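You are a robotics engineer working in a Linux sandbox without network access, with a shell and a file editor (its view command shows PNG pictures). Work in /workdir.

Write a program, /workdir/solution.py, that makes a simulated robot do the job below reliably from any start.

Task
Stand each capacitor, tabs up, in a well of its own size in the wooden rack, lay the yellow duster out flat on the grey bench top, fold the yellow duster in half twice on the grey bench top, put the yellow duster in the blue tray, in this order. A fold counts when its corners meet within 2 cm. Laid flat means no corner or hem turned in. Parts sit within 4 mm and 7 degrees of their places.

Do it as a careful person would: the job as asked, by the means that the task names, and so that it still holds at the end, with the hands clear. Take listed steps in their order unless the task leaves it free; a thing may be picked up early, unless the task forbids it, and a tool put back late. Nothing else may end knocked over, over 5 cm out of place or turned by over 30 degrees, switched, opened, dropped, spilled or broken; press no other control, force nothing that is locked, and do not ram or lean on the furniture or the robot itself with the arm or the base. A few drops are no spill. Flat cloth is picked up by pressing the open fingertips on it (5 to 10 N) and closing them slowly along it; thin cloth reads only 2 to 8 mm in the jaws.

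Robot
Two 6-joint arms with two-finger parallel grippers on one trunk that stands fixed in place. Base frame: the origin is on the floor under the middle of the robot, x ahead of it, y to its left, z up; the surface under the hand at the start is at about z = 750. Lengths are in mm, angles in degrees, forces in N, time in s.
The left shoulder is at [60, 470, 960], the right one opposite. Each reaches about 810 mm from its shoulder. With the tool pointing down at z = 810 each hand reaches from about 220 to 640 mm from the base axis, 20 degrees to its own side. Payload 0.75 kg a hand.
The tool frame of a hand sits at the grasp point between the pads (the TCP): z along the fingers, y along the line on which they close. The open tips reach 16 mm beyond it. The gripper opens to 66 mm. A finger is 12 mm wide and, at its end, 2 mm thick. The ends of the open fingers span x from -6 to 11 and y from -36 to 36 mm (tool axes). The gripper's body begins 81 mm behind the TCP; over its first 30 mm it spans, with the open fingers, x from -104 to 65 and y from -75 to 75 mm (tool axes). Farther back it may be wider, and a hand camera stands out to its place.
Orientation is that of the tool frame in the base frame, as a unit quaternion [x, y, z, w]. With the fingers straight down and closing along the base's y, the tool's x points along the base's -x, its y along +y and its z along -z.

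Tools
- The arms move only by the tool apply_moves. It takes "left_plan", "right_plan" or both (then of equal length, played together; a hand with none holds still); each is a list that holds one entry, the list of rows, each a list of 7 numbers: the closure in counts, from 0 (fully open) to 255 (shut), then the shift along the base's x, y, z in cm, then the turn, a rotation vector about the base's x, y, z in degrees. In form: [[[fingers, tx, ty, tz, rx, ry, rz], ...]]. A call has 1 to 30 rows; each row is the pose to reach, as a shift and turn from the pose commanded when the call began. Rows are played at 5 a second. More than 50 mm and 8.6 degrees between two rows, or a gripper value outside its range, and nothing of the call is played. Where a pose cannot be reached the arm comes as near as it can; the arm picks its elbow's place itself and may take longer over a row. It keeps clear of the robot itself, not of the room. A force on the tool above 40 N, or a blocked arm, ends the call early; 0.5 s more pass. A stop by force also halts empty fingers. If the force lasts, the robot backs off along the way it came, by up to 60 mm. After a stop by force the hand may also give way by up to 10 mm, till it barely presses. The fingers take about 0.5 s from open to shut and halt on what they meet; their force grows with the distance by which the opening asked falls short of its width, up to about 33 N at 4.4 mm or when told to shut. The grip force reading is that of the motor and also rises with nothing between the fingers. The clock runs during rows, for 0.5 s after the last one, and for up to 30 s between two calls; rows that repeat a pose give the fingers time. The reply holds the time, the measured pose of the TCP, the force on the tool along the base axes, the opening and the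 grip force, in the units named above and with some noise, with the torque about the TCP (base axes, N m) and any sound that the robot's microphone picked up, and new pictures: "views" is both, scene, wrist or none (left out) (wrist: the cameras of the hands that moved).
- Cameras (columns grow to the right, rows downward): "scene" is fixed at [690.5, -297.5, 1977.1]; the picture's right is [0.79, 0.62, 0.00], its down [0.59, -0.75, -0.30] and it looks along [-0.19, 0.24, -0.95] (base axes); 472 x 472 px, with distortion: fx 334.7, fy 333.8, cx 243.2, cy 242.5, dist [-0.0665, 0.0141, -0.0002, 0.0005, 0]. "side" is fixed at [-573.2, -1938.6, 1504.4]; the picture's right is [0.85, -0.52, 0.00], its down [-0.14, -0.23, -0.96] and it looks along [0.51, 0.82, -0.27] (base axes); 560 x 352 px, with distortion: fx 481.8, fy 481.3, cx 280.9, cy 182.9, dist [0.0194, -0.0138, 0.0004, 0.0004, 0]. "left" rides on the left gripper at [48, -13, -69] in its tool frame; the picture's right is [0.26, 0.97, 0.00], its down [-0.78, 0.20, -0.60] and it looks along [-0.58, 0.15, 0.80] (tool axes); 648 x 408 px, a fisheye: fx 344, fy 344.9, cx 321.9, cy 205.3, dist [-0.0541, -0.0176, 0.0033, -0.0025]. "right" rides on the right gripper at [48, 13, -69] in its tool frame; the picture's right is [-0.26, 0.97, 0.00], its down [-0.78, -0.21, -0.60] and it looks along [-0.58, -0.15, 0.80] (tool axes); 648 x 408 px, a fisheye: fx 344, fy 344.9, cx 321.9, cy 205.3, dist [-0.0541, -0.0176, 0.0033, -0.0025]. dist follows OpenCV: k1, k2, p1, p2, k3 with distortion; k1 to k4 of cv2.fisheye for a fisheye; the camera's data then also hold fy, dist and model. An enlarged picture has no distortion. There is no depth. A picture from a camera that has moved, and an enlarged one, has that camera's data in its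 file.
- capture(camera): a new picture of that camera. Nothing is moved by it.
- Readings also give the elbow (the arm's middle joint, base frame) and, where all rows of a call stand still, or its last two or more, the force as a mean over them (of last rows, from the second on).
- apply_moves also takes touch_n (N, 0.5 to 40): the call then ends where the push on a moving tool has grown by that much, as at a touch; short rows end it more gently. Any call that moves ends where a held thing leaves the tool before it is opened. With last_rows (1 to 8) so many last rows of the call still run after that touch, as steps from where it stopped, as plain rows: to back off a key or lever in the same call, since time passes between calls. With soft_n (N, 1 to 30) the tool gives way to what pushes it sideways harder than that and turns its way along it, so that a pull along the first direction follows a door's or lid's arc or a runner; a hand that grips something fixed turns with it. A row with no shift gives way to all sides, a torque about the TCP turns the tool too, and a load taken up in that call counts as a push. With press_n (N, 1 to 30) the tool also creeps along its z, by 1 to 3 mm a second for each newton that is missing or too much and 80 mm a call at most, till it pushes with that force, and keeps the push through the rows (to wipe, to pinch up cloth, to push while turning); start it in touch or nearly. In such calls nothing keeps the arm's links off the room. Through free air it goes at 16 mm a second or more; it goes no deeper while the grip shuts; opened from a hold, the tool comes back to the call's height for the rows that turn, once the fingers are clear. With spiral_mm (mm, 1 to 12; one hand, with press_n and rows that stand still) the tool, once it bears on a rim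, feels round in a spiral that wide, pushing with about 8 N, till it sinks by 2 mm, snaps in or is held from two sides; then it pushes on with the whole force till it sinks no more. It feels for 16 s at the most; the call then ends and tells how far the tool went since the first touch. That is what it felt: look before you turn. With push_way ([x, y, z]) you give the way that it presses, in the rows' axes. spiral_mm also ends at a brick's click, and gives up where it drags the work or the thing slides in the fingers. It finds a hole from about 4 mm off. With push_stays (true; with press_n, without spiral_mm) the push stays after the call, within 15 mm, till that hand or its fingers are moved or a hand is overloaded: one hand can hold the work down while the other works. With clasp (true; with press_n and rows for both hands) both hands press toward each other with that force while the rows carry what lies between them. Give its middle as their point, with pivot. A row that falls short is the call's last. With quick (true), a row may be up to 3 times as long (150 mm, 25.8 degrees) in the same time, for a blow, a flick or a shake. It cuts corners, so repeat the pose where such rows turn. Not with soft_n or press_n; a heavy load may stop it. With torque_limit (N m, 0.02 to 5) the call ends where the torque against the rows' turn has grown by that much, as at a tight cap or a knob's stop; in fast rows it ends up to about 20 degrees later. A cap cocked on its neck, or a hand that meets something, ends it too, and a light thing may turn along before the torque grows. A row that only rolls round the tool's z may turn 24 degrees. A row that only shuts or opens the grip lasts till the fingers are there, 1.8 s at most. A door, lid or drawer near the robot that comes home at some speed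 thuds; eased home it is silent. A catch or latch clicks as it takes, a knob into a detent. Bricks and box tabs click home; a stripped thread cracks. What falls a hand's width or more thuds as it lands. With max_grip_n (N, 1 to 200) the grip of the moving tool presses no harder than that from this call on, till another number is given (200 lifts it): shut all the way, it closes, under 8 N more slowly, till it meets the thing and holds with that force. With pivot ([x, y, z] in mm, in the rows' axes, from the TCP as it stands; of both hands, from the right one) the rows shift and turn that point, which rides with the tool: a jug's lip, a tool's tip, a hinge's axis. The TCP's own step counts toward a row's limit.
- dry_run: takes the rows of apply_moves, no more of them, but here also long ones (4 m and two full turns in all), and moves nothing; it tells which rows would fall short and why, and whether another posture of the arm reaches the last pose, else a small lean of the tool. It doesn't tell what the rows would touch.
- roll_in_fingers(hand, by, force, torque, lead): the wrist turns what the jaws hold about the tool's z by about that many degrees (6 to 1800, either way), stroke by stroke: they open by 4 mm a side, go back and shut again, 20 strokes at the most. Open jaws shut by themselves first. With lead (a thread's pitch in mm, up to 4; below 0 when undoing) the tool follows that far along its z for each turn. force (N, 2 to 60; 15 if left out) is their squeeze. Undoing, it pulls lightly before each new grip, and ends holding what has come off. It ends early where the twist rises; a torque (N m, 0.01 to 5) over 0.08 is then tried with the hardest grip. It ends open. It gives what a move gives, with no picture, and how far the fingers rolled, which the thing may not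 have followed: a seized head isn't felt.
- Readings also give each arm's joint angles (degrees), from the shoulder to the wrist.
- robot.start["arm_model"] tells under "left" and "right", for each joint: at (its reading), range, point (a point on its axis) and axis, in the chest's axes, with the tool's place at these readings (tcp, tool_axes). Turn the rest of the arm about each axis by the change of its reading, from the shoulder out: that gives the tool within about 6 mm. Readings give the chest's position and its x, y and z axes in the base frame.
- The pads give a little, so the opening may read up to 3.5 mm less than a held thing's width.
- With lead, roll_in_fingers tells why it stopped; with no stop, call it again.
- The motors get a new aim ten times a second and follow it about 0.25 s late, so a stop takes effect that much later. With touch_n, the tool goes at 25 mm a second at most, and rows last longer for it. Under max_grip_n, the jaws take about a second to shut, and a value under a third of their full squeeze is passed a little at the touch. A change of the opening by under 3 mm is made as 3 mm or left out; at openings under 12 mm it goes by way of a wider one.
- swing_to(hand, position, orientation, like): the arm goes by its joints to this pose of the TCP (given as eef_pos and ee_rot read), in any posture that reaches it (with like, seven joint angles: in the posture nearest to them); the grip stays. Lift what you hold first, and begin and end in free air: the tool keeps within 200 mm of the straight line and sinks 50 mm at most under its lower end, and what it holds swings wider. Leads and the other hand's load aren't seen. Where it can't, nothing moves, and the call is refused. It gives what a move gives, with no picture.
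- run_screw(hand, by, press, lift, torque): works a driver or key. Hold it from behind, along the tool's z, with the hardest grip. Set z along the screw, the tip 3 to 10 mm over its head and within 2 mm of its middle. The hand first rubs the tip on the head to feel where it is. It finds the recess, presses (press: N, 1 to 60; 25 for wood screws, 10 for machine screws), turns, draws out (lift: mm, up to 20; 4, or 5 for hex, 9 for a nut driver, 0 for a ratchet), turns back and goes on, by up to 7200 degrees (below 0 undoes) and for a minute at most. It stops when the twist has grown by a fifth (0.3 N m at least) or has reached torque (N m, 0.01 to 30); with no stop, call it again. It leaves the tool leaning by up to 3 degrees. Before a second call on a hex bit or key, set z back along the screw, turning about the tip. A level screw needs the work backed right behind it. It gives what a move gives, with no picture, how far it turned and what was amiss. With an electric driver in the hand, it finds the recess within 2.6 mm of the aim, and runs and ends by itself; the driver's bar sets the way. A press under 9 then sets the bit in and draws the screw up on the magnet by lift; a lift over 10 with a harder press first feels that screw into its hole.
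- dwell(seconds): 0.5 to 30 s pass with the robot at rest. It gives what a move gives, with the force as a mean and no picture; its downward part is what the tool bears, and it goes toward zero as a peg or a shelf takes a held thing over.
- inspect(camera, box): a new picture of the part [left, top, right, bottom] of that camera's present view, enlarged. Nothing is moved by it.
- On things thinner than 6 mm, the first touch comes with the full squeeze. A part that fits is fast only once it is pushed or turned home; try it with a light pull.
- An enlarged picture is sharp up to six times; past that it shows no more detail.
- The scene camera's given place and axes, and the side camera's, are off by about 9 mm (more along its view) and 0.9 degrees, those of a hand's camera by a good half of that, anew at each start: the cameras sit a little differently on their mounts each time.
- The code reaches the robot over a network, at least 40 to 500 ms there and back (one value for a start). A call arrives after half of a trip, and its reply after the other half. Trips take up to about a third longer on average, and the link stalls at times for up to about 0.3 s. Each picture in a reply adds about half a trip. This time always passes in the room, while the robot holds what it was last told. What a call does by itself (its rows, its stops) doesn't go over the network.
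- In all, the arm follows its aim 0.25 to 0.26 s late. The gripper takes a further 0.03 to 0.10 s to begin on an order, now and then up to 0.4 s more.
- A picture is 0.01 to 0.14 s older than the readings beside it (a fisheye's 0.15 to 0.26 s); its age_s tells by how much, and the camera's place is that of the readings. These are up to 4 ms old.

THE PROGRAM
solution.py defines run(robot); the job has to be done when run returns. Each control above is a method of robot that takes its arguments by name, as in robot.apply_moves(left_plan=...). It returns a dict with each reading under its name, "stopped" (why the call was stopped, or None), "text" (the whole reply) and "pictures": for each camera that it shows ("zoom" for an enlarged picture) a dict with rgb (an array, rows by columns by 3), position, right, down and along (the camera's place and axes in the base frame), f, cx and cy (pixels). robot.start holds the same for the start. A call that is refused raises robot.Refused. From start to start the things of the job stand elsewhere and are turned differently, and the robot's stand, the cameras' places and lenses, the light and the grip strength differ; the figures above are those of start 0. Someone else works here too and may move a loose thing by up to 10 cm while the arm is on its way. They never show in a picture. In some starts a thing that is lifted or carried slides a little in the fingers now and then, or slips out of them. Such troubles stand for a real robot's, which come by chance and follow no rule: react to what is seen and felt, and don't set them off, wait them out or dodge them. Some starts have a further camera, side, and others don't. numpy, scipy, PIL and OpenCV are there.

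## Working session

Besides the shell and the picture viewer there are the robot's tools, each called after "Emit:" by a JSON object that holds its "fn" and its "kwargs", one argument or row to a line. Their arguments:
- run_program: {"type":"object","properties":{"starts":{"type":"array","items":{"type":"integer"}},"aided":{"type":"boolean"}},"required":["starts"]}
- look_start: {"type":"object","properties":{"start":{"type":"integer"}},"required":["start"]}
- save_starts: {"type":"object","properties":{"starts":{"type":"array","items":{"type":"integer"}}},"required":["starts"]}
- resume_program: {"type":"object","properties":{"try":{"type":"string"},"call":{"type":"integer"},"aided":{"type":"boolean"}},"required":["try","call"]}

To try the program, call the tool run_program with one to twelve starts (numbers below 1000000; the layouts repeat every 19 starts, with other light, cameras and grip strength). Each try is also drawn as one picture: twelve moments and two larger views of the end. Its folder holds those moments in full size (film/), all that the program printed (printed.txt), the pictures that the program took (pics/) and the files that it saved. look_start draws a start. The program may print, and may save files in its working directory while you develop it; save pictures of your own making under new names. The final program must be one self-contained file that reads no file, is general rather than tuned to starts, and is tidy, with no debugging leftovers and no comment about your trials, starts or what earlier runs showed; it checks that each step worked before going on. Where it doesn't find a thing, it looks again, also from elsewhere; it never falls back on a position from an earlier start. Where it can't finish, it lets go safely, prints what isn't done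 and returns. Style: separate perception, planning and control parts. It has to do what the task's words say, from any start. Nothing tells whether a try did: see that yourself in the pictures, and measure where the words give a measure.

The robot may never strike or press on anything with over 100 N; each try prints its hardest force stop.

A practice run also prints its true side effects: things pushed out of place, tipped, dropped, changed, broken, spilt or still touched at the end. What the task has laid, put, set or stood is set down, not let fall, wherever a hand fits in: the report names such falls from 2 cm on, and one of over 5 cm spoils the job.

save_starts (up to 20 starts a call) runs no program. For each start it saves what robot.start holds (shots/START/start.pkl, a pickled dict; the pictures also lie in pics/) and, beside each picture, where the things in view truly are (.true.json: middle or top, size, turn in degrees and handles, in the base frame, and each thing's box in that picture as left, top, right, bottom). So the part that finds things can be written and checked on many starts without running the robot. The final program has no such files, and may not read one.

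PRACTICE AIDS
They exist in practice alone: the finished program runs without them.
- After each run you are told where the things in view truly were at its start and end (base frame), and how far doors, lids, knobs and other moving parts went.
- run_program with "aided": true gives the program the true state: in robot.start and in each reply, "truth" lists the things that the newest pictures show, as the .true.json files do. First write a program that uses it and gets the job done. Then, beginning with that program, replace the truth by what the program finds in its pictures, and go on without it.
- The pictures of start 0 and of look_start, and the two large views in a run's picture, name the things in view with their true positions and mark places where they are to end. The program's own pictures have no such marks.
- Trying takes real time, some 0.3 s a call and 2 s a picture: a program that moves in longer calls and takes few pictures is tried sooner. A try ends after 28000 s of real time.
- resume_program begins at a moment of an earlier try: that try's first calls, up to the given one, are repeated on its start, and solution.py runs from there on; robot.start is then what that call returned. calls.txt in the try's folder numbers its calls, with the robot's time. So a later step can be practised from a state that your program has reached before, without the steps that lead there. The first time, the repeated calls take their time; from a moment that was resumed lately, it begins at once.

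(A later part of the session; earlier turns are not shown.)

```bash
cd /workdir && cat src/l_spreading.py
```

```text
# ======================================================================================================
# The job: looking at the duster, and what the fingers do on it
# ======================================================================================================

def look_at_duster(rig, room, level=CLOTH_Z, view=None):
    """The duster's footprint from the scene camera; the hands' cameras fill in what their arms hide."""
    def masked(view, hidden):
        return view, hidden | view.covered_by(np.vstack([rack_points(room.rack, 2), at_height(rack_points(room.rack, 2), BENCH_Z)]))

    view = view or rig.overview()
    whole = Footprint([masked(view, hidden_by_arms(rig, view))], Grid(at_level(room.bench, level), BENCH_SIZE + (60, 0), 3.0))
    if not whole.cloth.any():
        raise Trouble('the duster is not in sight')
    low, high = whole.points.min(0) - 45, whole.points.max(0) + 45
    grid = Grid(make_pose((low + high) / 2), high - low, 1.0)
    view = rig.overview(np.vstack(whole.outlines)[:, None] + circle(25, 8)[0])
    pictures = [masked(view, hidden_by_arms(rig, view))]
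    footprint = Footprint(pictures, grid)
    if len(footprint.unseen_border()) > 20:
        footprint = Footprint(pictures + [masked(*hand_view(rig, arm)) for arm in rig.arms], grid)
    return footprint


def holds_cloth(arm):
    return arm.closure == closure_for(0) and arm.opening > 0.9


def check_holds(*arms):
    if not all(holds_cloth(arm) for arm in arms):
        raise Trouble('the duster is not in the fingers')


def carry_duster(rig, routes, speed=150.0):
    rig.move(routes, speed=speed, spin=40.0, free=False)
    check_holds(*routes)


def high_pose(arm, pose, height=TRAVEL_Z):
    """The pose above this one from which an empty hand passes over everything."""
    tip = carry(pose, TIP)
    high = within_reach(arm.model, at_height(tip, max(height, tip[2])), pose[:3, :3])
    return pose if high is None else high


def go_empty(rig, goals):
    """Takes empty hands to these poses, over the things on the bench."""
    rig.move({arm: [high_pose(arm, arm.pose), *joint_route(arm, high_pose(arm, arm.pose), high_pose(arm, pose)), pose]
              for arm, pose in goals.items()}, speed=220.0, spin=55.0)


def stand_back(rig, *arms):
    for arm in arms or rig.arms:
        arm.closure = min(arm.closure, closure_for(30))
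    go_empty(rig, {arm: resting_pose(arm.side) for arm in arms or rig.arms})


def look_afresh(rig, room, level=CLOTH_Z):
    """Takes the hands out of the way, follows the tray and the rack if these have been moved, and finds the duster."""
    stand_back(rig)
    view = rig.overview()
    follow_furniture(rig, room, view)
    return look_at_duster(rig, room, level, view)


def hover(rig, touches):
    for touch in touches:
        touch.arm.closure = closure_for(touch.opening)
    go_empty(rig, {touch.arm: touch.hover() for touch in touches})


def aim(rig, touches, footprint, window=80):
    """Takes the hands over their places, and corrects these by their own cameras; tells if the duster is still there."""
    hover(rig, touches)
    drifts = [footprint.drift(*hand_view(rig, touch.arm), touch.point, window) for touch in touches]
    seen = [drift for drift in drifts if drift is not None]
    for touch, drift in zip(touches, drifts if seen else ()):
        touch.point = touch.point + (seen[0] if drift is None else drift)
    return bool(seen)


def press_on(rig, touches, force):
    rig.move({touch.arm: [touch.pose(15), touch.pose(4)] for touch in touches}, speed=80, free=False)
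    rig.press({touch.arm: [touch.pose()] * 3 for touch in touches}, force)


def slide_along(rig, touches, shares, force, openings=None):
    return rig.press({touch.arm: [touch.pose(0, share) for share in shares] for touch in touches}, force, openings)


def gather(rig, touches, force):
    """Closes the pressed fingertips slowly along the duster, and eases the push so that they shut on the pleats."""
    rows = np.outer(np.linspace(1, 0, 9)[1:], [touch.opening for touch in touches])
    for _ in range(4):                       # a call ends early when the cloth gives way between the fingers
        rows = rows[min(len(rows) - 1, np.sum(rows.max(1) > max(touch.arm.opening for touch in touches) - 2)):]
        if not slide_along(rig, touches, ramp(-rows[:, 0], -touches[0].opening, -18), force, rows)['stopped']:
            break
    for lighter in (2, -1):
        slide_along(rig, touches, [1] * 3, lighter)


def pinch_up(rig, touches, force):
    """Gathers a pleat in each hand, and lifts the pleats a little."""
    press_on(rig, touches, force)
    gather(rig, touches, force)
    carry_duster(rig, {touch.arm: [touch.pose(12, 1)] for touch in touches}, speed=30)


def lift_off(rig, *arms):
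    rig.move({arm: [high_pose(arm, shifted(arm.pose, 22 * (UP - arm.pose[:3, 2])), 0.0)] for arm in arms}, speed=100, free=False)


def open_pleats(rig, touches):
    """Sets the pleats down, and opens the pressed fingers to draw them flat."""
    press_on(rig, touches, 4)
    opening = touches[0].opening
    slide_along(rig, touches, np.r_[np.linspace(0, 1, 7)[1:], 1, 1], 4, np.r_[np.linspace(8, opening, 6)[1:], [opening] * 3])
    rig.press({touch.arm: [touch.arm.pose] * 2 for touch in touches}, 0)
    lift_off(rig, *(touch.arm for touch in touches))


def drag(rig, touches):
    """Slides the duster along under the pressed fingertips."""
    hover(rig, touches)
    press_on(rig, touches, 2)
    rows = int(max(np.linalg.norm(touch.slide) for touch in touches) / 9) + 2
    slide_along(rig, touches, np.r_[np.linspace(0, 1, rows)[1:], 1, 1], 2)
    lift_off(rig, *(touch.arm for touch in touches))


def release(rig, *arms):
    rig.grip({arm: 30.0 for arm in arms})
    lift_off(rig, *arms)


# ======================================================================================================
# The job: laying the duster out flat
# ======================================================================================================

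def hang_up(rig, room, arm):
    """Lifts the duster by one hand till it hangs free, while the other one makes ready below."""
    other, pose = rig.other(arm), hanging_pose(room, arm)
    other.closure = 0.0
    start = high_pose(arm, arm.pose, 900.0)
    carry_duster(rig, {arm: [start, *joint_route(arm, start, pose)]}, speed=180)
    go_empty(rig, {other: side_views(room, other, arm.tip - 430 * UP)[0]})


def look_at_hang(rig, room, holder):
    """The free hand looks at the hanging duster from several sides; gives its silhouettes and its lowest tip."""
    arm, tip = rig.other(holder), holder.tip - 430 * UP
    for _ in range(2):
        silhouettes, poses = [], side_views(room, arm, tip)
        for pose in min((poses, poses[::-1]), key=lambda order: separation(order[0], arm.pose)[1]):
            rig.go(arm, pose, speed=200, spin=45)
            silhouettes.append(Silhouette(*hand_view(rig, arm), holder.tip))
        tip, former = lowest_tip(silhouettes, holder.tip), tip
        if tip[2] < former[2] + 60:
            break
    return silhouettes, tip


def take_lowest_corner(rig, room, holder):
    """The free hand grips the corner that hangs lowest; if that hangs broadside on, or is missed, the duster is turned."""
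    arm = rig.other(holder)
    for turns, hanging_yaw in enumerate(HANGING_YAWS):
        if turns:
            carry_duster(rig, {holder: joint_route(holder, holder.pose, hanging_pose(room, holder, hanging_yaw))})
        grip = lowest_grip(room, arm, *look_at_hang(rig, room, holder))
        if grip is None:
            continue
        width, point, yaw = grip
        if turns == 0 and width > 28 and yaw < 75:
            continue
        rig.go(arm, level_hand(arm, point, 100, yaw), speed=200, spin=45)
        rig.go(arm, level_hand(arm, point, -5, yaw), speed=90)
        rig.grip({arm: 0.0})
        if holds_cloth(arm):
            return
        arm.closure = 0.0
        rig.go(arm, level_hand(arm, point, 130, yaw))
    raise Trouble('the fingers miss the lowest corner')


def hold_level(rig, room, holder, x, z, yaws):
    """Brings the two hands, one above the other, to the same height, with the duster just slack between them."""
    arms, middle = rig.arms, lane(room)[1] + 20
    span = 0.93 * np.linalg.norm(holder.tip - rig.other(holder).tip)
    half_way = {arm: np.r_[x - 40, middle + arm.sign * 0.35 * span, z + 70 + (0.33 if arm is holder else -0.33) * span,
                           -75 * arm.sign, 65] for arm in arms}
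    stops = [[np.r_[arm.tip, degrees_of(arm.pose[:3, 2]), 85] for arm in arms], [half_way[arm] for arm in arms],
             [np.r_[x, middle + arm.sign * span / 2, z, yaw, 35] for arm, yaw in zip(arms, yaws)]]
    carry_duster(rig, pair_routes(room, arms, stops))
    return span


def hold_by_diagonal(rig, room, holder):
    """Passes the duster from hand to hand till they hold opposite corners; gives the upper hand, and how often it was passed."""
    for passes in range(5):
        hang_up(rig, room, holder)
        take_lowest_corner(rig, room, holder)
        if np.linalg.norm(rig.left.tip - rig.right.tip) > 0.78 * np.hypot(*DUSTER_SIZE):
            return holder, passes
        hold_level(rig, room, holder, lane(room)[0] + 140, 1100.0, (-55, 55))
        rig.grip({holder: FULL_OPENING})
        rig.go(holder, shifted(holder.pose, (0, 120 * holder.sign, 30)))
        holder = rig.other(holder)
    raise Trouble('the duster does not hang out')


def lay_from_diagonal(rig, room, holder, keeper):
    """Lays the duster down as two triangles whose tips trail; gives the pinch for one of these, and the footprint."""
    near, middle = lane(room)
    yaws = [(10 if arm is keeper else -55) * arm.sign for arm in rig.arms]
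    span = hold_level(rig, room, holder, near + 220, 1060.0, yaws)
    right = middle - (235 if keeper is rig.left else 205)
    path = ((220, 1060, 35), (310, 1010, 35), (290, 950, 30), (190, 880, 20), (90, 815, 10), (20, 775, 5))
    carry_duster(rig, pair_routes(room, rig.arms, [
        [(near + x, right + span, z, yaws[0], lean), (near + x, right, max(z, OVER_TRAY_Z), yaws[1], lean)] for x, z, lean in path]))
    footprint = look_at_duster(rig, room)
    touch = apex_touch(room, rig.arms, footprint, keeper)
    if touch is None:
        raise Trouble('no third corner of the duster lies open')
    return touch, footprint


def raise_edge(rig, room):
    """Lifts the duster by the short edge between the hands till it hangs free."""
    (near, middle), (left, right) = lane(room), rig.arms
    centre, yaw = (left.tip + right.tip) / 2, degrees_of(left.tip - right.tip) - 90
    start = [np.r_[arm.tip + 30 * UP, degrees_of(arm.pose[:3, 1]) - 90, 25] for arm in rig.arms]
    stops = [start, abreast(*centre[:2], 880, 35, 0.7 * yaw), abreast(near + 140, middle, 1060, 55, 0.1 * yaw),
             abreast(near + 12, middle, 1150, 70)]
    carry_duster(rig, pair_routes(room, rig.arms, stops))


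def lay_away(rig, room):
    """Lays the hanging duster out away from the robot, after a stroke over the bench that unrolls its free corners."""
    near, middle = lane(room)

    def along(*path):
        return pair_routes(room, rig.arms, [abreast(near + x, middle, z, lean) for x, z, lean in path])

    carry_duster(rig, along((12, 1150, 70), (30, 1110, 70), (110, 1050, 70), (330, 1030, 70), (300, 1100, 72), (240, 1150, 72), (12, 1150, 70)), 200)
    touches = far_edge_touches(room, rig.arms)
    end = touches[0].point[0] - near
    carry_duster(rig, along((12, 1150, 70), (22, 1118, 70), (52, 1080, 70), (end - 170, 945, 60), (end - 45, 810, 42), (end - 10, 775, 38)), 130)
    open_pleats(rig, touches)
    drag(rig, smoothing_touches(room, rig.arms, look_afresh(rig, room)))


def take_by_short_edge(rig, room, footprint):
    """Gets from any heap to a pleat in each hand, at the two ends of a short edge.

    Only a pleat that was pinched on a flat corner lets that corner lie flat again, so it takes two such.
    """
    touch = first_touch(room, rig.arms, footprint)
    hover(rig, [touch])
    pinch_up(rig, [touch], 10)
    for lays in range(5):
        holder, passes = hold_by_diagonal(rig, room, touch.arm)
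        keeper = holder if lays > 0 and passes == 0 else None
        touch, footprint = lay_from_diagonal(rig, room, holder, keeper)
        other = rig.other(touch.arm)
        release(rig, *([touch.arm] if other is keeper else rig.arms))
        if other is not keeper:
            stand_back(rig, other)
        if not aim(rig, [touch], footprint):
            raise Trouble('the duster is not where it was')
        pinch_up(rig, [touch], 7)
        if other is keeper:
            return
    raise Trouble('the duster does not open out')


def put_down(rig, room):
    """Lets the duster down on the bench anyhow, if a hand holds it."""
    holder = max(filter(holds_cloth, rig.arms), key=lambda arm: arm.tip[2], default=None)
    if holder is not None:
        other, (near, middle), sign = rig.other(holder), lane(room), holder.sign
        rig.grip({other: FULL_OPENING})
        stand_back(rig, other)
        route = single_route(room, holder, [(near + 240, middle - 70 * sign, 1220, -50 * sign, 60),
                                            (near + 45, middle + 100 * sign, 775, -50 * sign, 10)])
        start = high_pose(holder, holder.pose, 900.0)
        rig.move({holder: [start, *joint_route(holder, start, route[0]), *route]}, free=False)
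        release(rig, holder)


def lay_out_flat(rig, room):
    for attempt in range(12):
        try:
            put_down(rig, room)
            footprint = look_afresh(rig, room)
            if lies_flat(footprint):
                return
            touches = far_corner_touches(room, rig.arms, footprint) if attempt % 3 else None
            if touches is None:
                take_by_short_edge(rig, room, footprint)
            elif aim(rig, touches, footprint):
                pinch_up(rig, touches, 7)
            else:
                continue
            raise_edge(rig, room)
            lay_away(rig, room)
        except Trouble as trouble:
            print(f'Taking the duster up anew: {trouble}.')
    raise Trouble('the duster does not lie flat')
```

```bash
cd /workdir && cat src/e_duster.py; cat an41.py
```

```text
# ======================================================================================================
# Perception: the duster
# ======================================================================================================

def stripe_colour(rgb):
    return ramp(-shares(rgb)[0], -0.8, -0.6)


def cloth_pattern(rgb):
    return np.stack([cloth_colour(rgb), cloth_colour(rgb) * stripe_colour(rgb)], -1)


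@dataclass(eq=False)
class Corner:
    """A corner of the duster's outline."""
    point: np.ndarray
    sides: np.ndarray                        # the two directions that lead away from it
    likeness: float                          # of the pattern to that at a true corner
    blunt: float                             # how much of its tip is missing

    @property
    def inward(self):
        return unit(self.sides.sum(0))

    @property
    def true(self):
        return self.likeness > 0.6


class Footprint:
    """The duster as it lies on a level, from pictures and their masks; each picture fills in what those before it hide."""

    def __init__(self, pictures, grid):
        self.grid, self.seen = grid, np.zeros(grid.points.shape[:2], bool)
        self.rgb = np.full(grid.points.shape, GREY, np.float32)
        for view, hidden in pictures:
            new = (view.sample(grid.points, ~hidden) > 0.99) & ~self.seen
            self.rgb[new] = view.sample(grid.points, smooth(view.rgb, 0.5))[new]
            self.seen |= new
        cloth = cv2.morphologyEx((cloth_colour(self.rgb) > 0.5).astype(np.uint8), cv2.MORPH_OPEN, np.ones((3, 3)))
        contours = [each for each in cv2.findContours(cloth, cv2.RETR_EXTERNAL, cv2.CHAIN_APPROX_NONE)[0]
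                    if cv2.contourArea(each) * grid.step ** 2 > 600 and self._yellow_within(each)]
        self.cloth = cv2.drawContours(np.zeros_like(cloth), contours, -1, 1, cv2.FILLED) > 0
        self.outlines = [grid.point(each[:, 0]) for each in contours]

    def _yellow_within(self, contour):
        inside = cv2.drawContours(np.zeros(self.seen.shape, np.uint8), [contour], -1, 1, cv2.FILLED) > 0
        return np.mean(blueness(self.rgb[inside]) < -0.42) > 0.2

    @property
    def points(self):
        return self.grid.points[self.cloth]

    @property
    def area(self):
        return self.cloth.sum() * self.grid.step ** 2

    def value(self, image, points):
        return values_at(image, self.grid.cell(points), 0.0)

    def depth(self):
        """How far each cell lies inside the outline."""
        return cv2.distanceTransform(self.cloth.astype(np.uint8), cv2.DIST_L2, 3) * self.grid.step

    def unseen_border(self):
        """Points of the outline at which the duster may go on out of sight."""
        points = np.vstack(self.outlines + [np.zeros((0, 3))])
        return points[self.value(cv2.erode(self.seen.astype(np.uint8), np.ones((5, 5)), borderValue=0), points) < 0.5]

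    def _likeness(self, point, sides):
        u, v = np.meshgrid(np.arange(2.0, 64.0), np.arange(2.0, 64.0))
        points = point + u[..., None] * sides[0] + v[..., None] * sides[1]
        shown = self.value(self.cloth, points) > 0.99
        if shown.mean() < 0.6:
            return 0.0
        stripes = self.value(stripe_colour(self.rgb), points)[shown]
        patterns = [smooth(((u + a) % CHECK < STRIPE) | ((v + b) % CHECK < STRIPE), 2.0)[shown]
                    for a, b in itertools.product((0, STRIPE), repeat=2)]
        return max(unit(stripes - stripes.mean()) @ unit(pattern - pattern.mean()) for pattern in patterns)

    def _corner_at(self, line, index):
        reach = np.linalg.norm(line - line[index], axis=1)
        arms = []
        for way in (-1, 1):
            run = (index + way * np.arange(min(len(line), int(60 / self.grid.step)))) % len(line)
            run = run[:np.argmax(np.r_[reach[run], np.inf] > 32)]
            points = line[run[reach[run] > 6]]
            if len(points) < 8:
                return None
            _, spread, axes = np.linalg.svd(points - points.mean(0), full_matrices=False)
            if spread[1] > 1.3 * np.sqrt(len(points)) or self.value(self.seen, points + 3 * unit(line[index] - line.mean(0))).mean() < 0.6:
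                return None
            arms.append((points.mean(0), axes[0] * np.sign(axes[0] @ (points.mean(0) - line[index]))))
        (first, first_way), (second, second_way) = arms
        if abs(first_way @ second_way) > 0.45:
            return None
        sides = np.array([first_way, second_way])
        point = first + first_way * np.linalg.solve((sides * [[1], [-1]]).T[:2], (second - first)[:2])[0]
        blunt = flat_distance(line, point).min()
        if blunt > 9 or self.value(self.cloth, (point + 15 * sides.sum(0))[None])[0] < 0.5:
            return None
        return Corner(point, sides, self._likeness(point, sides), blunt)

    def corners(self):
        """The outline's square corners, the truest first."""
        found, span = [], int(20 / self.grid.step)
        for line in self.outlines:
            sharpness = np.sum(unit(np.roll(line, span, 0) - line) * unit(np.roll(line, -span, 0) - line), 1)
            for index in np.argsort(-sharpness):
                if sharpness[index] < -0.6:
                    break
                if sharpness[index] >= sharpness.take(np.arange(index - span // 2, index + span // 2), mode='wrap').max():
                    corner = self._corner_at(line, index)
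                    if corner is not None and all(flat_distance(corner.point, other.point) > 10 for other in found):
                        found.append(corner)
        return sorted(found, key=lambda corner: -corner.likeness)

    def rectangle(self, size, tolerance):
        """Four points round the outline, if that is a whole rectangle of this size, its long side first; else None."""
        corners = [corner.point for corner in self.corners() if corner.blunt < 0.55 * tolerance]
        for points in itertools.combinations(corners, 4):
            points = np.array(sorted(points, key=lambda point: bearing(point - np.mean(points, 0))))
            points = np.roll(points, int(flat_distance(points[0], points[1]) < flat_distance(points[1], points[2])), 0)
            lengths = flat_distance(points, np.roll(points, -1, 0))
            sides = outline(points, 4, 0)[0]
            if (np.abs(lengths - np.tile(size, 2)).max() < tolerance
                    and cKDTree(np.vstack(self.outlines)).query(sides)[0].max() < tolerance):
                return points
        return None

    def frame(self):
        """The pose and the size of the least rectangle round the duster; its x is the side that points most ahead."""
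        (x, y), size, angle = cv2.minAreaRect(self.points[:, :2].astype(np.float32))
        pose = level_pose(x, y, self.grid.pose[2, 3], wrapped(np.radians(angle), np.pi / 2))
        return pose, np.ptp(carry(inverse(pose), self.points), axis=0)[:2]

    def chord(self, point, way):
        """The two points at which the line through `point` leaves the duster, the one behind first."""
        strip = Grid(level_pose(*point, bearing(way)), (900, 16), 1.0)
        along = strip.local[0, self.value(self.cloth, strip.points).mean(0) > 0.5, 0]
        if len(along) == 0:
            raise Trouble('the duster is not whole in the picture')
        return point + np.outer(along[[0, -1]], way)

    def near_width(self):
        """The duster's width just inside its near edge."""
        pose, size = self.frame()
        return flat_distance(*self.chord(pose[:3, 3] + (24 - size[0] / 2) * pose[:3, 0], pose[:3, 1]))

    def halving_points(self, way, insets):
        """The line that halves the duster across `way`: its points this far inside the right edge and the left one."""
        across = np.cross(UP, way)
        ends = self.chord(self.frame()[0][:3, 3], across)
        return [self.chord(end + (inset + 10) * inward, way).mean(0) - 10 * inward
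                for end, inset, inward in zip(ends, insets, (across, -across))]

    def follows(self, point, way):
        """How well the stripes round `point` run along and across `way`, from -1 to 1."""
        patch = Grid(level_pose(*point, bearing(way)), (70, 70), 1.0)
        across, along = np.gradient(smooth(self.value(stripe_colour(self.rgb), patch.points), 1.5))
        slopes = along + 1j * across
        return np.cos(np.angle(np.sum(slopes ** 4 / (np.abs(slopes) ** 2 + 1e-9))))

    def drift(self, view, hidden, point, window):
        """By how much a close view shows the duster shifted near `point`; None if it shows something else there."""
        near, wide = (Grid(make_pose(at_height(point, self.grid.pose[2, 3])), (size, size), 1.0) for size in (window, window + 30))
        shown = (view.sample(near.points, ~hidden) > 0.99).astype(np.float32)
        known = smooth(cloth_pattern(self.value(self.rgb, wide.points)), 1.2)
        seen = smooth(cloth_pattern(view.sample(near.points, smooth(view.rgb, 1.0))), 1.2)
        costs = cv2.matchTemplate(known, seen, cv2.TM_SQDIFF, mask=shown) / max(shown.sum(), 1.0)
        cost, _, cell, _ = cv2.minMaxLoc(costs)
        shift = np.r_[wide.half - near.half - cell, 0.0]
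        return shift if cost < 0.07 and np.abs(shift).max() < 14 else None


def edge_near(view, point, way):
    """Where a close view shows the duster beginning along `way` from `point`."""
    strip = Grid(level_pose(*point, bearing(way)), (90, 40), 0.5)
    cloth = ndimage.binary_opening(cloth_colour(view.sample(strip.points, smooth(view.rgb, 0.7))) > 0.4, np.ones((1, 6)))
    rows = cloth.any(1) & ~cloth[:, 0]
    if rows.mean() < 0.5:
        raise Trouble('its edge is not where it should be')
    return point + np.percentile(strip.local[0, cloth[rows].argmax(1), 0], 15) * way


class Silhouette:
    """The duster that hangs from `top`, as a camera beside its lower end sees it."""

    def __init__(self, view, hidden, top):
        warmth = -blueness(smooth(view.rgb, 0.8))
        parts, _ = ndimage.label((warmth > np.clip(np.median(warmth), -0.05, 0.08) + 0.16) & ~hidden)
        self.origin, self.rays = view.position, view.rays(np.argwhere(parts)[:, ::-1])
        self.way = unit(at_height(top - self.origin, 0.0))
        self.left = np.cross(UP, self.way)
        aside, up = self._passing(top)
        labels, below = parts[parts > 0], (np.abs(aside) < 90) & (up > -400) & (up < 0)
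        if below.sum() < 200:
            raise Trouble('the hanging duster is not in sight')
        self.rays = self.rays[labels == np.bincount(labels[below]).argmax()]

    def _passing(self, point):
        """How far to the left of `point`, and how far above it, each ray passes."""
        spots = self.origin - point + self.rays * (self.way @ (point - self.origin) / np.maximum(self.rays @ self.way, 0.05))[:, None]
        return spots @ self.left, spots[:, 2]

    def tips(self, near):
        """The rays to the few lowest tips of the outline."""
        aside, up = self._passing(near)
        order = np.argsort(up)
        rim = order[np.unique(np.round(aside[order] / 3), return_index=True)[1]]
        tips = rim[up[rim] == ndimage.minimum_filter1d(up[rim], 9)]
        return self.rays[tips[np.argsort(up[tips])[:4]]]

    def section(self, point):
        """How far to the left of `point` the nearest part at its height begins and ends."""
        aside, up = self._passing(point)
        aside = np.sort(aside[np.abs(up) < np.abs(up).min() + 5])
        run = min(np.split(aside, np.flatnonzero(np.diff(aside) > 4) + 1), key=lambda run: np.abs(run).min())
        return run[[0, -1]]


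def lowest_tip(silhouettes, top):
    """The lowest point on which several silhouettes agree."""
    origins = np.array([each.origin for each in silhouettes])
    tips = [crossing(origins, np.array(rays)) for rays in itertools.product(*(each.tips(top) for each in silhouettes))]
    return min(tips, key=lambda tip: tip[0][2] + 8 * max(0.0, tip[1] - 3) + 2 * max(0.0, flat_distance(tip[0], top) - 110))[0]


def place_above_tip(silhouettes, tip, height):
    """A point of the hanging duster at this height, as near to its lowest tip as there is room for the fingers."""
    point, sides, asides = at_height(tip, height), np.array([each.left for each in silhouettes]), []
    for each in silhouettes:
        ends = each.section(point)
        asides.append(np.clip(np.clip(0, *ends) + np.array([-18, 18]), *ends).mean())
    return point + np.linalg.solve(sides.T @ sides + 0.1 * np.eye(3), sides.T @ asides)


def lies_flat(footprint):
    """Whether the duster lies open with its length ahead, and with no corner or hem turned in."""
    points = footprint.rectangle(DUSTER_SIZE, 10)
    return points is not None and abs(unit(points[1] - points[0])[0]) > 0.96


def has_size(footprint, least, most):
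    size = footprint.frame()[1]
    return bool(np.all((size > least) & (size < most))) and footprint.area > 0.8 * np.prod(least)


def lies_halved(footprint):
    """A layer that lies askew makes the outline larger, and a hem that is turned in makes it smaller."""
    return has_size(footprint, DUSTER_SIZE / (2, 1) - 7, DUSTER_SIZE / (2, 1) + (18, 11))


def lies_quartered(footprint, play=0.0):
    return has_size(footprint, DUSTER_SIZE / 2 - (8, 5) - play, DUSTER_SIZE / 2 + (22, 16) + play)
# dry run of the cloth plans with a fake robot that follows perfectly
from off import *
import lib
rig,E=load_state(None,'runs/012_start13/racked.pkl'); L,R=rig.arms
rooms=load('rooms.pkl')
class Fake(Rig):
    def know_command(s,a): pass
    def move(s,routes,speed=160,spin=36,free=True):
        arms=list(routes); timed=timed_rows([[a.pose]+list(routes[a]) for a in arms],speed,spin)
        tr=[a.joints_along(p) for a,p in zip(arms,timed)]
        s.t+=len(timed[0])*.2+.9
        for k in range(len(timed[0])):
            for a,t in zip(arms,tr): a.joints=t[k]
            for a in arms:
                c=s.room.clearance(a.pose,a.opening if a.closure<250 else 5)
                if c<s.worst[0]: s.worst=(round(c),s.tag,a.side,a.tip.round())
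                pit=np.degrees(a.joints[4])
                if pit<s.pitch[0]: s.pitch=(round(pit),s.tag,a.side)
            g=hands_gap(L.pose,R.pose)
            if g<s.gap[0]: s.gap=(round(g),s.tag)
            if s.show and k%s.show==0: print('    ',s.tag,*[(a.tip.round(),a.pose[:3,2].round(2)) for a in s.arms],round(g))
    def press(s,routes,f,openings=None):
        for a in routes:
            a.joints=a.joints_along(routes[a])[-1]
            if openings is not None: o=np.max(openings[-1]); a.closure=closure_for(o); a.opening=max(2,o)
        s.t+=2; return {'stopped':None}
    def grip(s,o,rows=1):
        for a in o: a.closure=closure_for(o[a]); a.opening=max(2,o[a])
rig.__class__=Fake; rig.show=0
def tag(t): rig.tag=t
def fake_view(rig,a):
    class V: position=(a.pose@a.model.seat)[:3,3]
    return V,None
lib.hand_view=fake_view
def rect(x,y,size,yaw=0):
    fp=Footprint.__new__(Footprint); fp.grid=Grid(make_pose((x,y,751.5)),(480,420),1.0)
    fp.cloth=within(carry(inverse(level_pose(x,y,0,np.radians(yaw))),fp.grid.points),np.array(size,float)); fp.drift=lambda *a:np.zeros(3); return fp
def start(room):
    rig.room=room; rig.worst=(99,); rig.gap=(999,); rig.pitch=(99,); rig.t=0
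    for a in rig.arms: a.joints=a.model.joints_for(resting_pose(a.side)); a.closure=0; a.opening=66
def ts(t): return (t.arm.side[0],t.point[:2].round(),round(t.yaw),round(t.lean))
def dry(room,holder,keep=True,apex='near',PICK=1):
    start(room); near,mid=lane(room); dx=room.bench[0,3]-600
    tag('first'); t=any_touch(room,[holder],np.array([389+dx,125 if holder is L else 0,751.5]),40.)
    hover(rig,[t]); pinch_up(rig,[t],7); tag('hang'); hang_up(rig,room,holder); tag('low')
    class Sil:
        def __init__(s,v,h,top): s.origin=v.position; s.left=np.cross(UP,unit(at_height(top-s.origin,0))); s.p=top+(20,10,-462)
        def tips(s,n): return unit(s.p-s.origin)[None]
        def section(s,p): return np.array([-1,1])*(20+PICK*s.left[1]*30)
    lib.Silhouette=Sil
    take_lowest_corner(rig,room,holder); print('   yaw',round(degrees_of(rig.other(holder).pose[:3,2])),end=' '); tag('diag')
    class FP:
        follows=lambda *a:0; drift=lambda *a:np.zeros(3)
        def corners(s):
            k=holder if apex=='near' else rig.other(holder); p=at_height(k.tip+(195,-k.sign*125,0),751.5); a=unit(at_height(k.tip-p,0))
            return [Corner(p,np.array([a,square_to(a,np.array([0,-k.sign,0.]))]),1,0)]
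    lib.look_at_duster=lambda *a:FP()
    t,fp=lay_from_diagonal(rig,room,holder,holder if keep else None)
    tag('apex'); release(rig,t.arm)
    if not keep: release(rig,rig.other(t.arm)); stand_back(rig,rig.other(t.arm))
    aim(rig,[t],fp); pinch_up(rig,[t],7)
    if keep:
        lib.look_afresh=lambda *a:(stand_back(rig),rect(near+200,mid,DUSTER_SIZE))[1]
        tag('raise'); raise_edge(rig,room); tag('lay'); lay_away(rig,room); tag('back'); stand_back(rig)
    else: tag('down'); put_down(rig,room)
    return ts(t),rig.worst,rig.gap,rig.pitch,round(rig.t)
def folds(room,yaw=0):
    start(room); near,mid=lane(room); out=[]
    def see(fp): lib.look_afresh=lambda *a:(stand_back(rig),fp)[1]; return fp
    lib.lies_flat=lambda fp:True; rig.look=lambda a:None; lib.edge_near=lambda v,p,w:p-3*w
    fp=see(rect(near+208,mid,DUSTER_SIZE,yaw)); out+=map(ts,first_fold_touches(room,rig.arms,fp))
    tag('f1'); fold_away(rig,room); out.append(rig.worst); rig.worst=(99,)
    fp=see(rect(FIRST_HANG_X+124,mid,(198,298),yaw)); out+=map(ts,second_fold_touches(room,rig.arms,fp))
    tag('f2'); fold_rightward(rig,room); out.append(rig.worst); rig.worst=(99,)
    fps=[rect(FIRST_HANG_X+124,mid+35,(200,150),yaw),rect(*room.tray[:2,3]+(0,90),(200,150),yaw),rect(*room.tray[:2,3],(200,150),yaw)]
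    lib.look_afresh=lambda *a:(stand_back(rig),fps.pop(0))[1]
    tag('tray'); rig.room=room.with_open_tray(); draw_into_tray(rig,room)
    return out,rig.worst,rig.gap,rig.pitch,round(rig.t)
if __name__=='__main__':
  if 'f' in sys.argv:
    for s in range(19):
        try: print(s,*folds(rooms[s]))
        except Trouble as e: print(s,'TROUBLE',rig.tag,e)
  else:
   for s,args in [(s,(L,)) for s in (13,1,11,15)]+[(s,a) for s in (1,11) for a in ((R,),(L,False,'far',-1),(L,False),(R,True,'near',-1))]:
    try: print(s,args[0].side,args[1:],*dry(rooms[s],*args))
    except Trouble as e: print(s,args[0].side,args[1:],'TROUBLE',rig.tag,e)
```

```bash
cd /workdir && cat src/h_control.py; cat dev_m0.py dev_n1.py dev_common.py
```

```text
# ======================================================================================================
# Control
# ======================================================================================================

ROW_TIME, MOST_ROWS = 0.2, 30
ROW_SHIFT, ROW_TURN = 48.0, np.radians(8.3)
STIFFNESS = np.array([43.0, 265.0, 227.0, 10.0, 37.0, 10.4])  # of the joints, in N m per radian


class Friction:
    """Learns how far from its aim each joint comes to rest: it sags under its load and drags against its motion."""

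    def __init__(self):
        # For each joint, in degrees: offset, sag per N m, drag, drag per N m.
        self.terms = np.array([[0, 0, 0.12, 0], [0, 0.11, 0.2, 0.075], [0, 0.05, 0.15, 0.06]] + [[0, 0, 0.25, 0]] * 3)
        self.spread = np.tile(np.diag(np.array([0.15, 0.04, 0.1, 0.02]) ** 2), (6, 1, 1))

    @staticmethod
    def _factors(torques, ways):
        return np.stack([np.ones(6), torques, -ways, -ways * np.abs(torques)], 1)

    def lag(self, torques, ways):
        return np.radians(np.sum(self._factors(torques, ways) * self.terms, 1))

    def learn(self, torques, ways, lag, travel):
        """Takes in the lag of those joints that came to rest after moving."""
        misses = np.degrees(lag - self.lag(torques, ways))
        for i, factors in enumerate(self._factors(torques, ways)):
            if abs(ways[i]) > 0.9 and abs(misses[i]) < 1.5:
                self.spread[i] += np.diag([1.0, 0, 0.3, 0]) * (0.02 + 0.002 * min(np.degrees(travel), 30)) ** 2
                gain = self.spread[i] @ factors / (factors @ self.spread[i] @ factors + 0.06 ** 2)
                self.terms[i] += gain * misses[i]
                self.terms[i, 2:] = np.maximum(self.terms[i, 2:], 0.0)
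                self.spread[i] -= np.outer(gain, factors @ self.spread[i])

    def expect_new_load(self):
        self.spread[:, 0, 0] += np.array([0, 0.3, 0.2, 0.1, 0.2, 0]) ** 2


class Arm:
    """What is known of one arm: its readings, the pose that it was last told, and its grip."""

    def __init__(self, side, start):
        self.side = side
        self.model, self.friction = ArmModel(side, start), Friction()
        self.frame = View(start['pictures'][side])
        self.bench_colour = bench_colour(self.frame)
        self.command, self.guessed = None, False
        self.closure = 0.0
        self.read(start)

    def read(self, reply):
        joints = np.radians(np.array(reply[self.side + '_joint angles'])[Chain.JOINTS])
        pose, jacobian, _ = self.model.chain.forward(joints)
        miss, shifts = reply[self.side + '_eef_pos'] - pose[:3, 3], jacobian[:3]
        self.joints = joints + shifts.T @ np.linalg.solve(shifts @ shifts.T + 150 ** 2 * np.eye(3), miss)
        self.opening = reply[self.side + '_gripper_width']
        self.grip_force = reply[self.side + '_gripper_force']

    @property
    def pose(self):
        return self.model.tool(self.joints)

    @property
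    def position(self):
        return self.pose[:3, 3]

    @property
    def tip(self):
        return carry(self.pose, TIP)

    @property
    def sign(self):
        """The way along y to this arm's own side."""
        return 1 if self.side == 'left' else -1

    def joints_along(self, poses):
        track, joints = [], self.joints
        least = min(np.radians(1), self.model.chain.margin(joints) - np.radians(0.5))
        for pose in poses:
            joints = self.model.joints_for(pose, joints)
            if joints is None or self.model.chain.margin(joints) < least:
                raise Trouble(f'the {self.side} arm does not reach {np.round(pose[:3, 3])}')
            track.append(joints)
        return np.array(track)

    def aims_along(self, track):
        """Joint aims that make up for sag and drag, and the way in which each joint moves last."""
        aims, ways, former = [], np.zeros(6), self.joints
        for joints in track:
            step = joints - former
            ways = np.where(np.abs(step) > np.radians(0.015), np.sign(step), ways)
            former = np.where(np.abs(step) > np.radians(0.015), joints, former)
            aims.append(joints - self.friction.lag(self.model.chain.weight_torques(joints), ways))
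        return aims, ways

    def resting_aim(self, joints):
        """The aim under which the joints stay where they are without creeping."""
        return joints - self.friction.lag(self.model.chain.weight_torques(joints), np.zeros(6))

    def pressing_aim(self, joints, force):
        """The aim under which the fingertips, held up at these joints, press down with this force."""
        pose, jacobian, _ = self.model.chain.forward(joints)
        torques = -force * (jacobian[:3].T + np.cross(jacobian[3:].T, pose[:3, :3] @ TIP)) @ UP / 1000
        lag = self.friction.lag(self.model.chain.weight_torques(joints), np.clip(torques / 0.3, -1, 1))
        return joints + torques / STIFFNESS - lag

    def row(self, command, closure):
        swing = turn_vector(command[:3, :3] @ self.command[:3, :3].T)
        return [float(value) for value in np.r_[closure, (command[:3, 3] - self.command[:3, 3]) / 10, np.degrees(swing)]]


def closure_for(opening):
    return float(np.clip(255 * (1 - opening / FULL_OPENING), 0, 255))


def separation(first, second):
    """Distance and angle between two poses."""
    return np.linalg.norm(first[:3, 3] - second[:3, 3]), np.linalg.norm(turn_vector(first[:3, :3] @ second[:3, :3].T))


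def timed_rows(routes, speed, spin):
    """The poses, row by row, along routes of equally many poses, played together with a gentle start and end."""
    legs = np.array([[separation(a, b) for a, b in zip(route, route[1:])] for route in routes]).max(0)
    ends = np.r_[0, np.cumsum(np.maximum(legs[:, 0] / speed, np.degrees(legs[:, 1]) / spin) + 1e-6)]
    count = int(np.ceil(ends[-1] / ROW_TIME + (0.9 if ends[-1] > 0.05 else 0)))
    paces = np.minimum(1.0, np.minimum(np.arange(1, count + 1), np.arange(count, 0, -1)) / 2)
    marks = np.interp(np.cumsum(paces) / paces.sum() * ends[-1], ends, np.arange(len(ends)))
    spots = [(min(int(mark), len(legs) - 1), mark - min(int(mark), len(legs) - 1)) for mark in marks]
    return [[blend(route[leg], route[leg + 1], share) for leg, share in spots] for route in routes]


def within_row_limits(starts, commands):
    """The rows of commands for several arms, with more put in wherever a step would be too long."""
    rows, former = [], starts
    for row in zip(*commands):
        steps = np.array([separation(a, b) for a, b in zip(former, row)]) / (ROW_SHIFT, ROW_TURN)
        parts = int(steps.max()) + 1
        rows += [[blend(a, b, (i + 1) / parts) for a, b in zip(former, row)] for i in range(parts)]
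        former = row
    return rows


class Rig:
    """The robot's two arms and its cameras. Poses are true ones, as far as the arms' models know."""

    def __init__(self, robot):
        self.robot = robot
        self.left, self.right = self.arms = tuple(Arm(side, robot.start) for side in ('left', 'right'))
        scene = View(robot.start['pictures']['scene'])
        self.scene_pose, self.scene_given, self.scene_colour = scene.pose, scene.pose, bench_colour(scene)
        self.scene_frame = scene

    def other(self, arm):
        return self.right if arm is self.left else self.left

    def _call(self, control, **arguments):
        try:
            reply = getattr(self.robot, control)(**arguments)
        except self.robot.Refused as refusal:
            raise Trouble(f'{control} was refused: {refusal}') from refusal
        if 'left_joint angles' in reply:
            for arm in self.arms:
                arm.read(reply)
        return reply

    def _swing(self, arm, joints):
        command = arm.model.chain.pose(arm.resting_aim(joints))
        reply = self._call('swing_to', hand=arm.side, position=command[:3, 3].tolist(),
                           orientation=Rotation.from_matrix(command[:3, :3]).as_quat().tolist(),
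                           like=np.insert(np.degrees(joints), 2, 0.0).tolist())
        arm.command, arm.guessed = None if reply['stopped'] else command, False

    def know_command(self, arm):
        """Rows count from the pose last told, which a stop or a press changes; a swing on the spot sets it anew."""
        for _ in range(3):
            if arm.command is None or arm.guessed:
                try:
                    self._swing(arm, arm.joints)
                except Trouble:                   # too near to the other hand: a guess has to do till they are apart
                    if arm.command is None:
                        arm.command, arm.guessed = arm.model.chain.pose(arm.resting_aim(arm.joints)), True
                    return
        if arm.command is None:
            raise Trouble(f'the {arm.side} arm is held up')

    def _play(self, arms, rows, closures=None, **options):
        """Plays rows of commands; gives the last reply."""
        calls = -(-len(rows) // MOST_ROWS)
        for part in np.array_split(np.arange(len(rows)), calls):
            plans = {arm.side + '_plan': [[arm.row(rows[k][i], arm.closure if closures is None else closures[k][i])
                                           for k in part]] for i, arm in enumerate(arms)}
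            reply = self._call('apply_moves', **plans, **options)
            for i, arm in enumerate(arms):
                arm.command = None if reply['stopped'] else rows[part[-1]][i]
            if reply['stopped']:
                break
        return reply

    def move(self, routes, speed=160.0, spin=36.0, free=True):
        """Takes each arm through its list of poses; with `free` nothing is to hold the hands back."""
        arms = list(routes)
        for arm in arms:
            self.know_command(arm)
        timed = timed_rows([[arm.pose] + list(routes[arm]) for arm in arms], speed, spin)
        tracks = [arm.joints_along(poses) for arm, poses in zip(arms, timed)]
        plans = [arm.aims_along(track) for arm, track in zip(arms, tracks)]
        commands = [[arm.model.chain.pose(aim) for aim in aims + [aims[-1], arm.resting_aim(track[-1])]]
                    for arm, track, (aims, _) in zip(arms, tracks, plans)]
        before = [arm.joints for arm in arms]
        reply = self._play(arms, within_row_limits([arm.command for arm in arms], commands))
        if reply['stopped']:
            raise Trouble(reply['stopped'])
        for arm, track, (aims, ways), was in zip(arms, tracks, plans, before):
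            if np.abs(arm.joints - track[-1]).max() > np.radians(1.4 if free else 4.0):
                arm.command = None                # the robot has changed the order, to keep clear of itself
            elif free:
                moved = np.abs(arm.joints - was) > np.radians(0.08)
                arm.friction.learn(arm.model.chain.weight_torques(arm.joints), ways * moved,
                                   arm.joints - aims[-1], np.abs(track[-1] - was).max())

    def go(self, arm, *poses, **manner):
        self.move({arm: poses}, **manner)

    def settle(self, arm, pose, tolerance=0.5, tries=4):
        """Corrects the hand's pose till it is within `tolerance` mm."""
        for _ in range(tries):
            distance, angle = separation(arm.pose, pose)
            if distance + 60 * angle < tolerance:
                return
            self.go(arm, pose, speed=60)

    def press(self, routes, forces, openings=None):
        """Takes the fingertips through these poses, one to a row, pressing down with this force, or with a force each.

        `openings` holds the grips' opening for each row, or an opening each.
        """
        arms = list(routes)
        for arm in arms:
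            self.know_command(arm)
        commands = [[arm.model.chain.pose(arm.pressing_aim(joints, force)) for joints in arm.joints_along(routes[arm])]
                    for arm, force in zip(arms, np.broadcast_to(forces, len(arms)))]
        rows = within_row_limits([arm.command for arm in arms], commands)
        closures = [[arm.closure for arm in arms]] * len(rows)
        if openings is not None:
            closures[-len(openings):] = [[closure_for(each) for each in np.broadcast_to(row, len(arms))] for row in openings]
        for arm, closure in zip(arms, closures[-1]):
            arm.closure = closure
        return self._play(arms, rows, closures)

    def grip(self, openings, rows=1, **options):
        """Sets the openings of the hands, which stand still, over so many rows."""
        arms = list(openings)
        for arm in arms:
            self.know_command(arm)
        closures = np.linspace([arm.closure for arm in arms], [closure_for(openings[arm]) for arm in arms], rows + 1)[1:]
        for arm, closure in zip(arms, closures[-1]):
            arm.closure = closure
        self._play(arms, [[arm.command for arm in arms]] * rows, closures, **options)

    def look(self, arm, points=None):
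        """A picture from a hand's camera, enlarged round `points` if they are given."""
        if points is None:
            view = View(self._call('capture', camera=arm.side)['pictures'][arm.side])
            arm.bench_colour = bench_colour(view, arm.bench_colour)
            arm.joints = arm.model.joints_behind(view, arm.joints)
            pose = arm.pose @ arm.model.seat
        else:
            box = arm.frame.placed(arm.pose @ arm.model.seat).box_round(points)
            view = View(self._call('inspect', camera=arm.side, box=box)['pictures']['zoom'])
            arm.bench_colour = bench_colour(view, arm.bench_colour)
            pose = arm.pose @ arm.model.seat @ inverse(arm.model.chain.pose(arm.joints) @ arm.model.mount) @ view.pose
        view.rgb *= GREY / arm.bench_colour
        return view.placed(pose)

    def overview(self, points=None):
        """A picture from the scene camera, enlarged round `points` if they are given."""
        if points is None:
            view = View(self._call('capture', camera='scene')['pictures']['scene'])
        else:
            box = self.scene_frame.placed(self.scene_pose).box_round(points)
            view = View(self._call('inspect', camera='scene', box=box)['pictures']['zoom'])
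        self.scene_colour = bench_colour(view, self.scene_colour)
        view.rgb *= GREY / self.scene_colour
        return view.placed(self.scene_pose @ inverse(self.scene_given) @ view.pose)
def begin(robot,path):
    global SPY,rig,room,L,R,E
    rig,E=load_state(robot,'/workdir/runs/'+path+'.pkl'); SPY=rig.robot; room=E['room']; L,R=rig.arms
    for a in rig.arms: a.guessed=getattr(a,'guessed',False)
    return rig
def gauge():
    if 'T' not in E:
        rig.overview(); rk=SPY.truth['wooden capacitor rack']; tr=SPY.truth['blue tray']
        a=np.array(rk['centre'][:2])-tr['centre'][:2]; b=room.rack[:2,3]-room.tray[:2,3]
        dy=bearing(b)-bearing(a); E['T']=level_pose(*room.rack[:2,3],0,dy)@inverse(level_pose(*rk['centre'][:2],0,0)); print('gauge',pose_change(E['T']))
    return E['T']
def tc(new=False):
    if new: SPY.capture(camera='scene')
    return carry(E['T'],np.array(SPY.truth['yellow duster']['own_corners']))
def I(x): return np.round(np.asarray(x,float)).astype(int).tolist()
def hands(): return f"L{I(L.tip)} {L.opening} R{I(R.tip)} {R.opening}"
def save(name): save_state(rig,name,**E)
def snap(tag):
    near,mid=lane(room); rig.overview(at_height(np.array([near+190,mid])+circle(290,8)[0][:,:2],750.)); print('   *',tag,'call',SPY.before+len(SPY.log),I(tc()),hands())
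def tstr(t): return None if t is None else f"{t.arm.side} {I(t.point[:2])} yaw {t.yaw:.0f} lean {t.lean:.0f}"
FMT.update(look_at_duster=lambda r,a:f"area {r.area/1e3:.1f} frame {I(r.frame()[1])} "+' '.join(f"{I(c.point[:2])}/{c.likeness:.2f}/{c.blunt:.0f}" for c in r.corners())+f" truth {I(tc())} spread {spread(tc())}",
  first_touch=lambda r,a:tstr(r),apex_touch=lambda r,a:tstr(r),far_corner_touches=lambda r,a:r and [tstr(t) for t in r],
  lowest_grip=lambda r,a:r and (I(r[0]),I(r[1]),I(r[2])),lowest_tip=lambda r,a:f"{I(r)} truth {I(tc()[tc()[:,2].argmin()])}",
  first_fold_touches=lambda r,a:[tstr(t) for t in r],second_fold_touches=lambda r,a:[tstr(t) for t in r],crease_touch=lambda r,a:tstr(r),aim_inside_edge=lambda r,a:(tstr(a[2]),tstr(r)),lies_flat=lambda r,a:r,lies_halved=lambda r,a:r,lies_quartered=lambda r,a:r,
  aim=lambda r,a:(r,[tstr(t) for t in a[1]]),follow_furniture=lambda r,a:(I(a[1].tray[:2,3]),I(a[1].rack[:2,3])))
for n in 'pinch_up hang_up take_lowest_corner hold_level raise_edge lay_away put_down open_pleats drag'.split(): FMT[n]=lambda r,a:hands()
_drift=Footprint.drift
def drift(s,*a):
    k=cv2.minMaxLoc; got=[]
    def m(c): got.append(k(c)[0]); return k(c)
    cv2.minMaxLoc=m
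    try: r=_drift(s,*a)
    finally: cv2.minMaxLoc=k
    print('    drift',r,'cost %.3f'%got[0]); return r
Footprint.drift=drift
trace(*[n for n in FMT if n in globals()])

def spread(c): return round(max(np.linalg.norm(a-b) for a in c for b in c))
def hs(tag,ref=None):
    c=tc(True); t=np.zeros(3) if ref is None else ref.tip; d=c-t
    print('   #',tag,'x',I(d[:,0]),'y',I(d[:,1]),'z',I(d[:,2]),'spread',spread(c),L.opening,R.opening,'top',SPY.truth['yellow duster'].get('top',''))

def after(n,fn):
    f=globals()[n]
    def g(*a,**k):
        r=f(*a,**k); fn(n,r,a); return r
    globals()[n]=g
NSAVE=[0]
def keep(n,r,a): NSAVE[0]+=1; save(f'{NSAVE[0]:02d}_{n}')
for n in ('lay_out_flat','fold_away','fold_rightward','take_by_short_edge'): after(n,keep)

class Stop(BaseException): pass
_print=print; NT=[0,2]
def print(*a,**k):
    _print(*a,**k)
    if str(a[0]).startswith(('Taking','Laying')):
        NT[0]+=1
        if NT[0]>=NT[1]: raise Stop()
def _cc(r,a):
    rig,room,cap,hold=a[:4]
    return f'{cap.kind.name} slide {pose_change(inverse(hold.taken)@hold.pose)[[0,2,4]]} {r} rack {room.rack[:2,3]} {np.degrees(yaw_of(room.rack)):.1f} op {rig.left.opening}'
F2={'carry_capacitor':_cc,'sight_standing':lambda r,a:f'{a[2].kind.name} {a[2].foot} -> {r}',
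 'list_capacitors':lambda r,a:[(c.kind.name,*I(c.foot[:2]),c.well) for c in r],
 'photograph_rack':lambda r,a:(len(r[0]),len(r[1])),'calibrate':lambda r,a:(r[1][:2,3],r[2].astype(int)),
 'next_transfer':lambda r,a:r and (r[0].kind.name,)+tuple(map(float,r[1:])),'next_shift':lambda r,a:r and r[0].kind.name,
 'stand_in_well':lambda r,a:'','scout':lambda r,a:'','shift_capacitor':lambda r,a:''}
def safe(f):
    def g(*a):
        try: return f(*a)
        except Exception as e: return f'(fmt {e!r})'
    return g
FMT.update(F2); trace(*F2)
for n in FMT: FMT[n]=safe(FMT[n])
PH=['']
def zoom(a,tag=''):
    v=rig.look(a,carry(a.pose,TIP)+30*box_corners(np.array([2.,2]))+5*UP+(-8,0,0)); save_view(v,f'z{SPY.before+len(SPY.log):04d}_{tag}.png')
def phase(n):
    f=globals()[n]
    def g(*a,**k):
        PH[0]=n
        try: return f(*a,**k)
        finally: PH[0]=''
    globals()[n]=g
for n in ('fold_away','fold_rightward','draw_into_tray'): phase(n)
after('gather',lambda n,r,a:PH[0] and print('      gathered',hands()))
after('pinch_up',lambda n,r,a:PH[0] in('fold_rightward',) and zoom(R,n))
after('press_on',lambda n,r,a:PH[0]=='fold_rightward' and a[1][0].arm is R and zoom(R,n))
after('carry_duster',lambda n,r,a:PH[0] and (a[2] if len(a)>2 else 0)>50 and hs(PH[0]))
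for n in ('raise_edge',): after(n,lambda n,r,a:snap(n))
_lq=lies_quartered
def lies_quartered(fp,play=0.): return _lq(fp,play) or _lq(fp,30)
NT[:]=0,3
_print2=print
def print(*a,**k):
    _print2(*a,**k)
    if str(a[0]).startswith('Laying'): raise Stop()
def run(robot):
    global SPY,rig,room,L,R,E
    SPY=Spy(robot); rig=Rig(SPY); L,R=rig.arms
    try:
        room,views=survey(rig); E={'room':room}; gauge()
        save_state(rig,'surveyed',views=views,**E)
        rack_capacitors(rig,room,views); save('racked')
        fold_and_stow(rig,room); print('DONE')
    except (Trouble,Stop) as e: print('GAVE UP',e)
    hs('END'); save('end')
import pickle, time, os
np.set_printoptions(precision=2,suppress=True,linewidth=200,sign=' ')
class Spy:
    """Wraps the robot: keeps the newest truth and a log of calls."""
    def __init__(s,robot): s.r=robot; s.start=robot.start; s.Refused=robot.Refused; s.truth={}; s.before=0; s.log=[]; s.last=robot.start; s.t=0; s.note(robot.start)
    def note(s,r):
        for t in r.get('truth') or []:
            if 'capacitor' in t['name'] and 'rack' not in t['name']: continue
            s.truth[t['name']]=t
        if r.get('truth'): s.all=r['truth']
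        s.t=r.get('t',s.t)
    def __getattr__(s,name):
        f=getattr(s.r,name)
        def g(**kw):
            t=time.time(); r=f(**kw); s.note(r); s.last=r
            s.log.append((name,{k:v for k,v in kw.items()},{k:v for k,v in r.items() if k not in('pictures',)},time.time()-t))
            return r
        return g
def save_state(rig,name,**extra):
    r=rig.robot; rig.robot=None
    pickle.dump((rig.__dict__,extra),open(name,'wb')) ; rig.robot=r
def P(p,yaw=0,lean=0,roll=0): return make_pose(p,tool_axes(yaw,lean,roll))
def save_view(v,name): cv2.imwrite(name,np.clip(v.rgb,0,255).astype(np.uint8)[...,::-1])
class _U(pickle.Unpickler):
    def find_class(s,m,n): return globals()[n] if n in globals() and not m.startswith(('numpy','builtins','copyreg','scipy')) else super().find_class(m,n)
class _P(pickle.Pickler):
    def reducer_override(s,o):
        if isinstance(o,type) and globals().get(o.__name__) is o and o.__module__==__name__: return (eval,('__import__("builtins").KLASS["%s"]'%o.__name__,))
        return NotImplemented
import builtins; builtins.KLASS=globals()
def dump(o,name): _P(open(name,'wb')).dump(o)
def load(name): return pickle.load(open(name,'rb'))
def save_state(rig,name,**extra):
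    spy=rig.robot; d=dict(rig.__dict__); d.pop('robot')
    n=getattr(spy,'before',0)+len(spy.log); dump((d,extra,n),name+'.pkl'); print('STATE',name,'call',n,'t',spy.t,'real',round(sum(l[3] for l in spy.log)))
def load_state(robot,name):
    d,extra,n=load(name); rig=Rig.__new__(Rig); rig.__dict__.update(d)
    if robot is not None: rig.robot=Spy(robot); rig.robot.before=n
    return rig,extra
_LOG=[None]
def print(*a,**k):
    if __name__ in('__main__','off') and not os.path.exists('solution.py') or os.getcwd()=='/workdir': return builtins.print(*a,**k)
    if _LOG[0] is None: _LOG[0]=open('log.txt','w')
    builtins.print(*a,**k,file=_LOG[0],flush=True)
FMT={}
def trace(*names):
    for n in names:
        def mk(f,n):
            def g(*a,**k):
                try: r=f(*a,**k)
                except Trouble as e:
                    print(' ',n,'TROUBLE',e,'call',SPY.before+len(SPY.log),'t',SPY.t); raise
                print(' ',n,'call',SPY.before+len(SPY.log),'t',SPY.t,FMT.get(n,lambda r,a:'')(r,a)); return r
            return g
        globals()[n]=mk(globals()[n],n)
```

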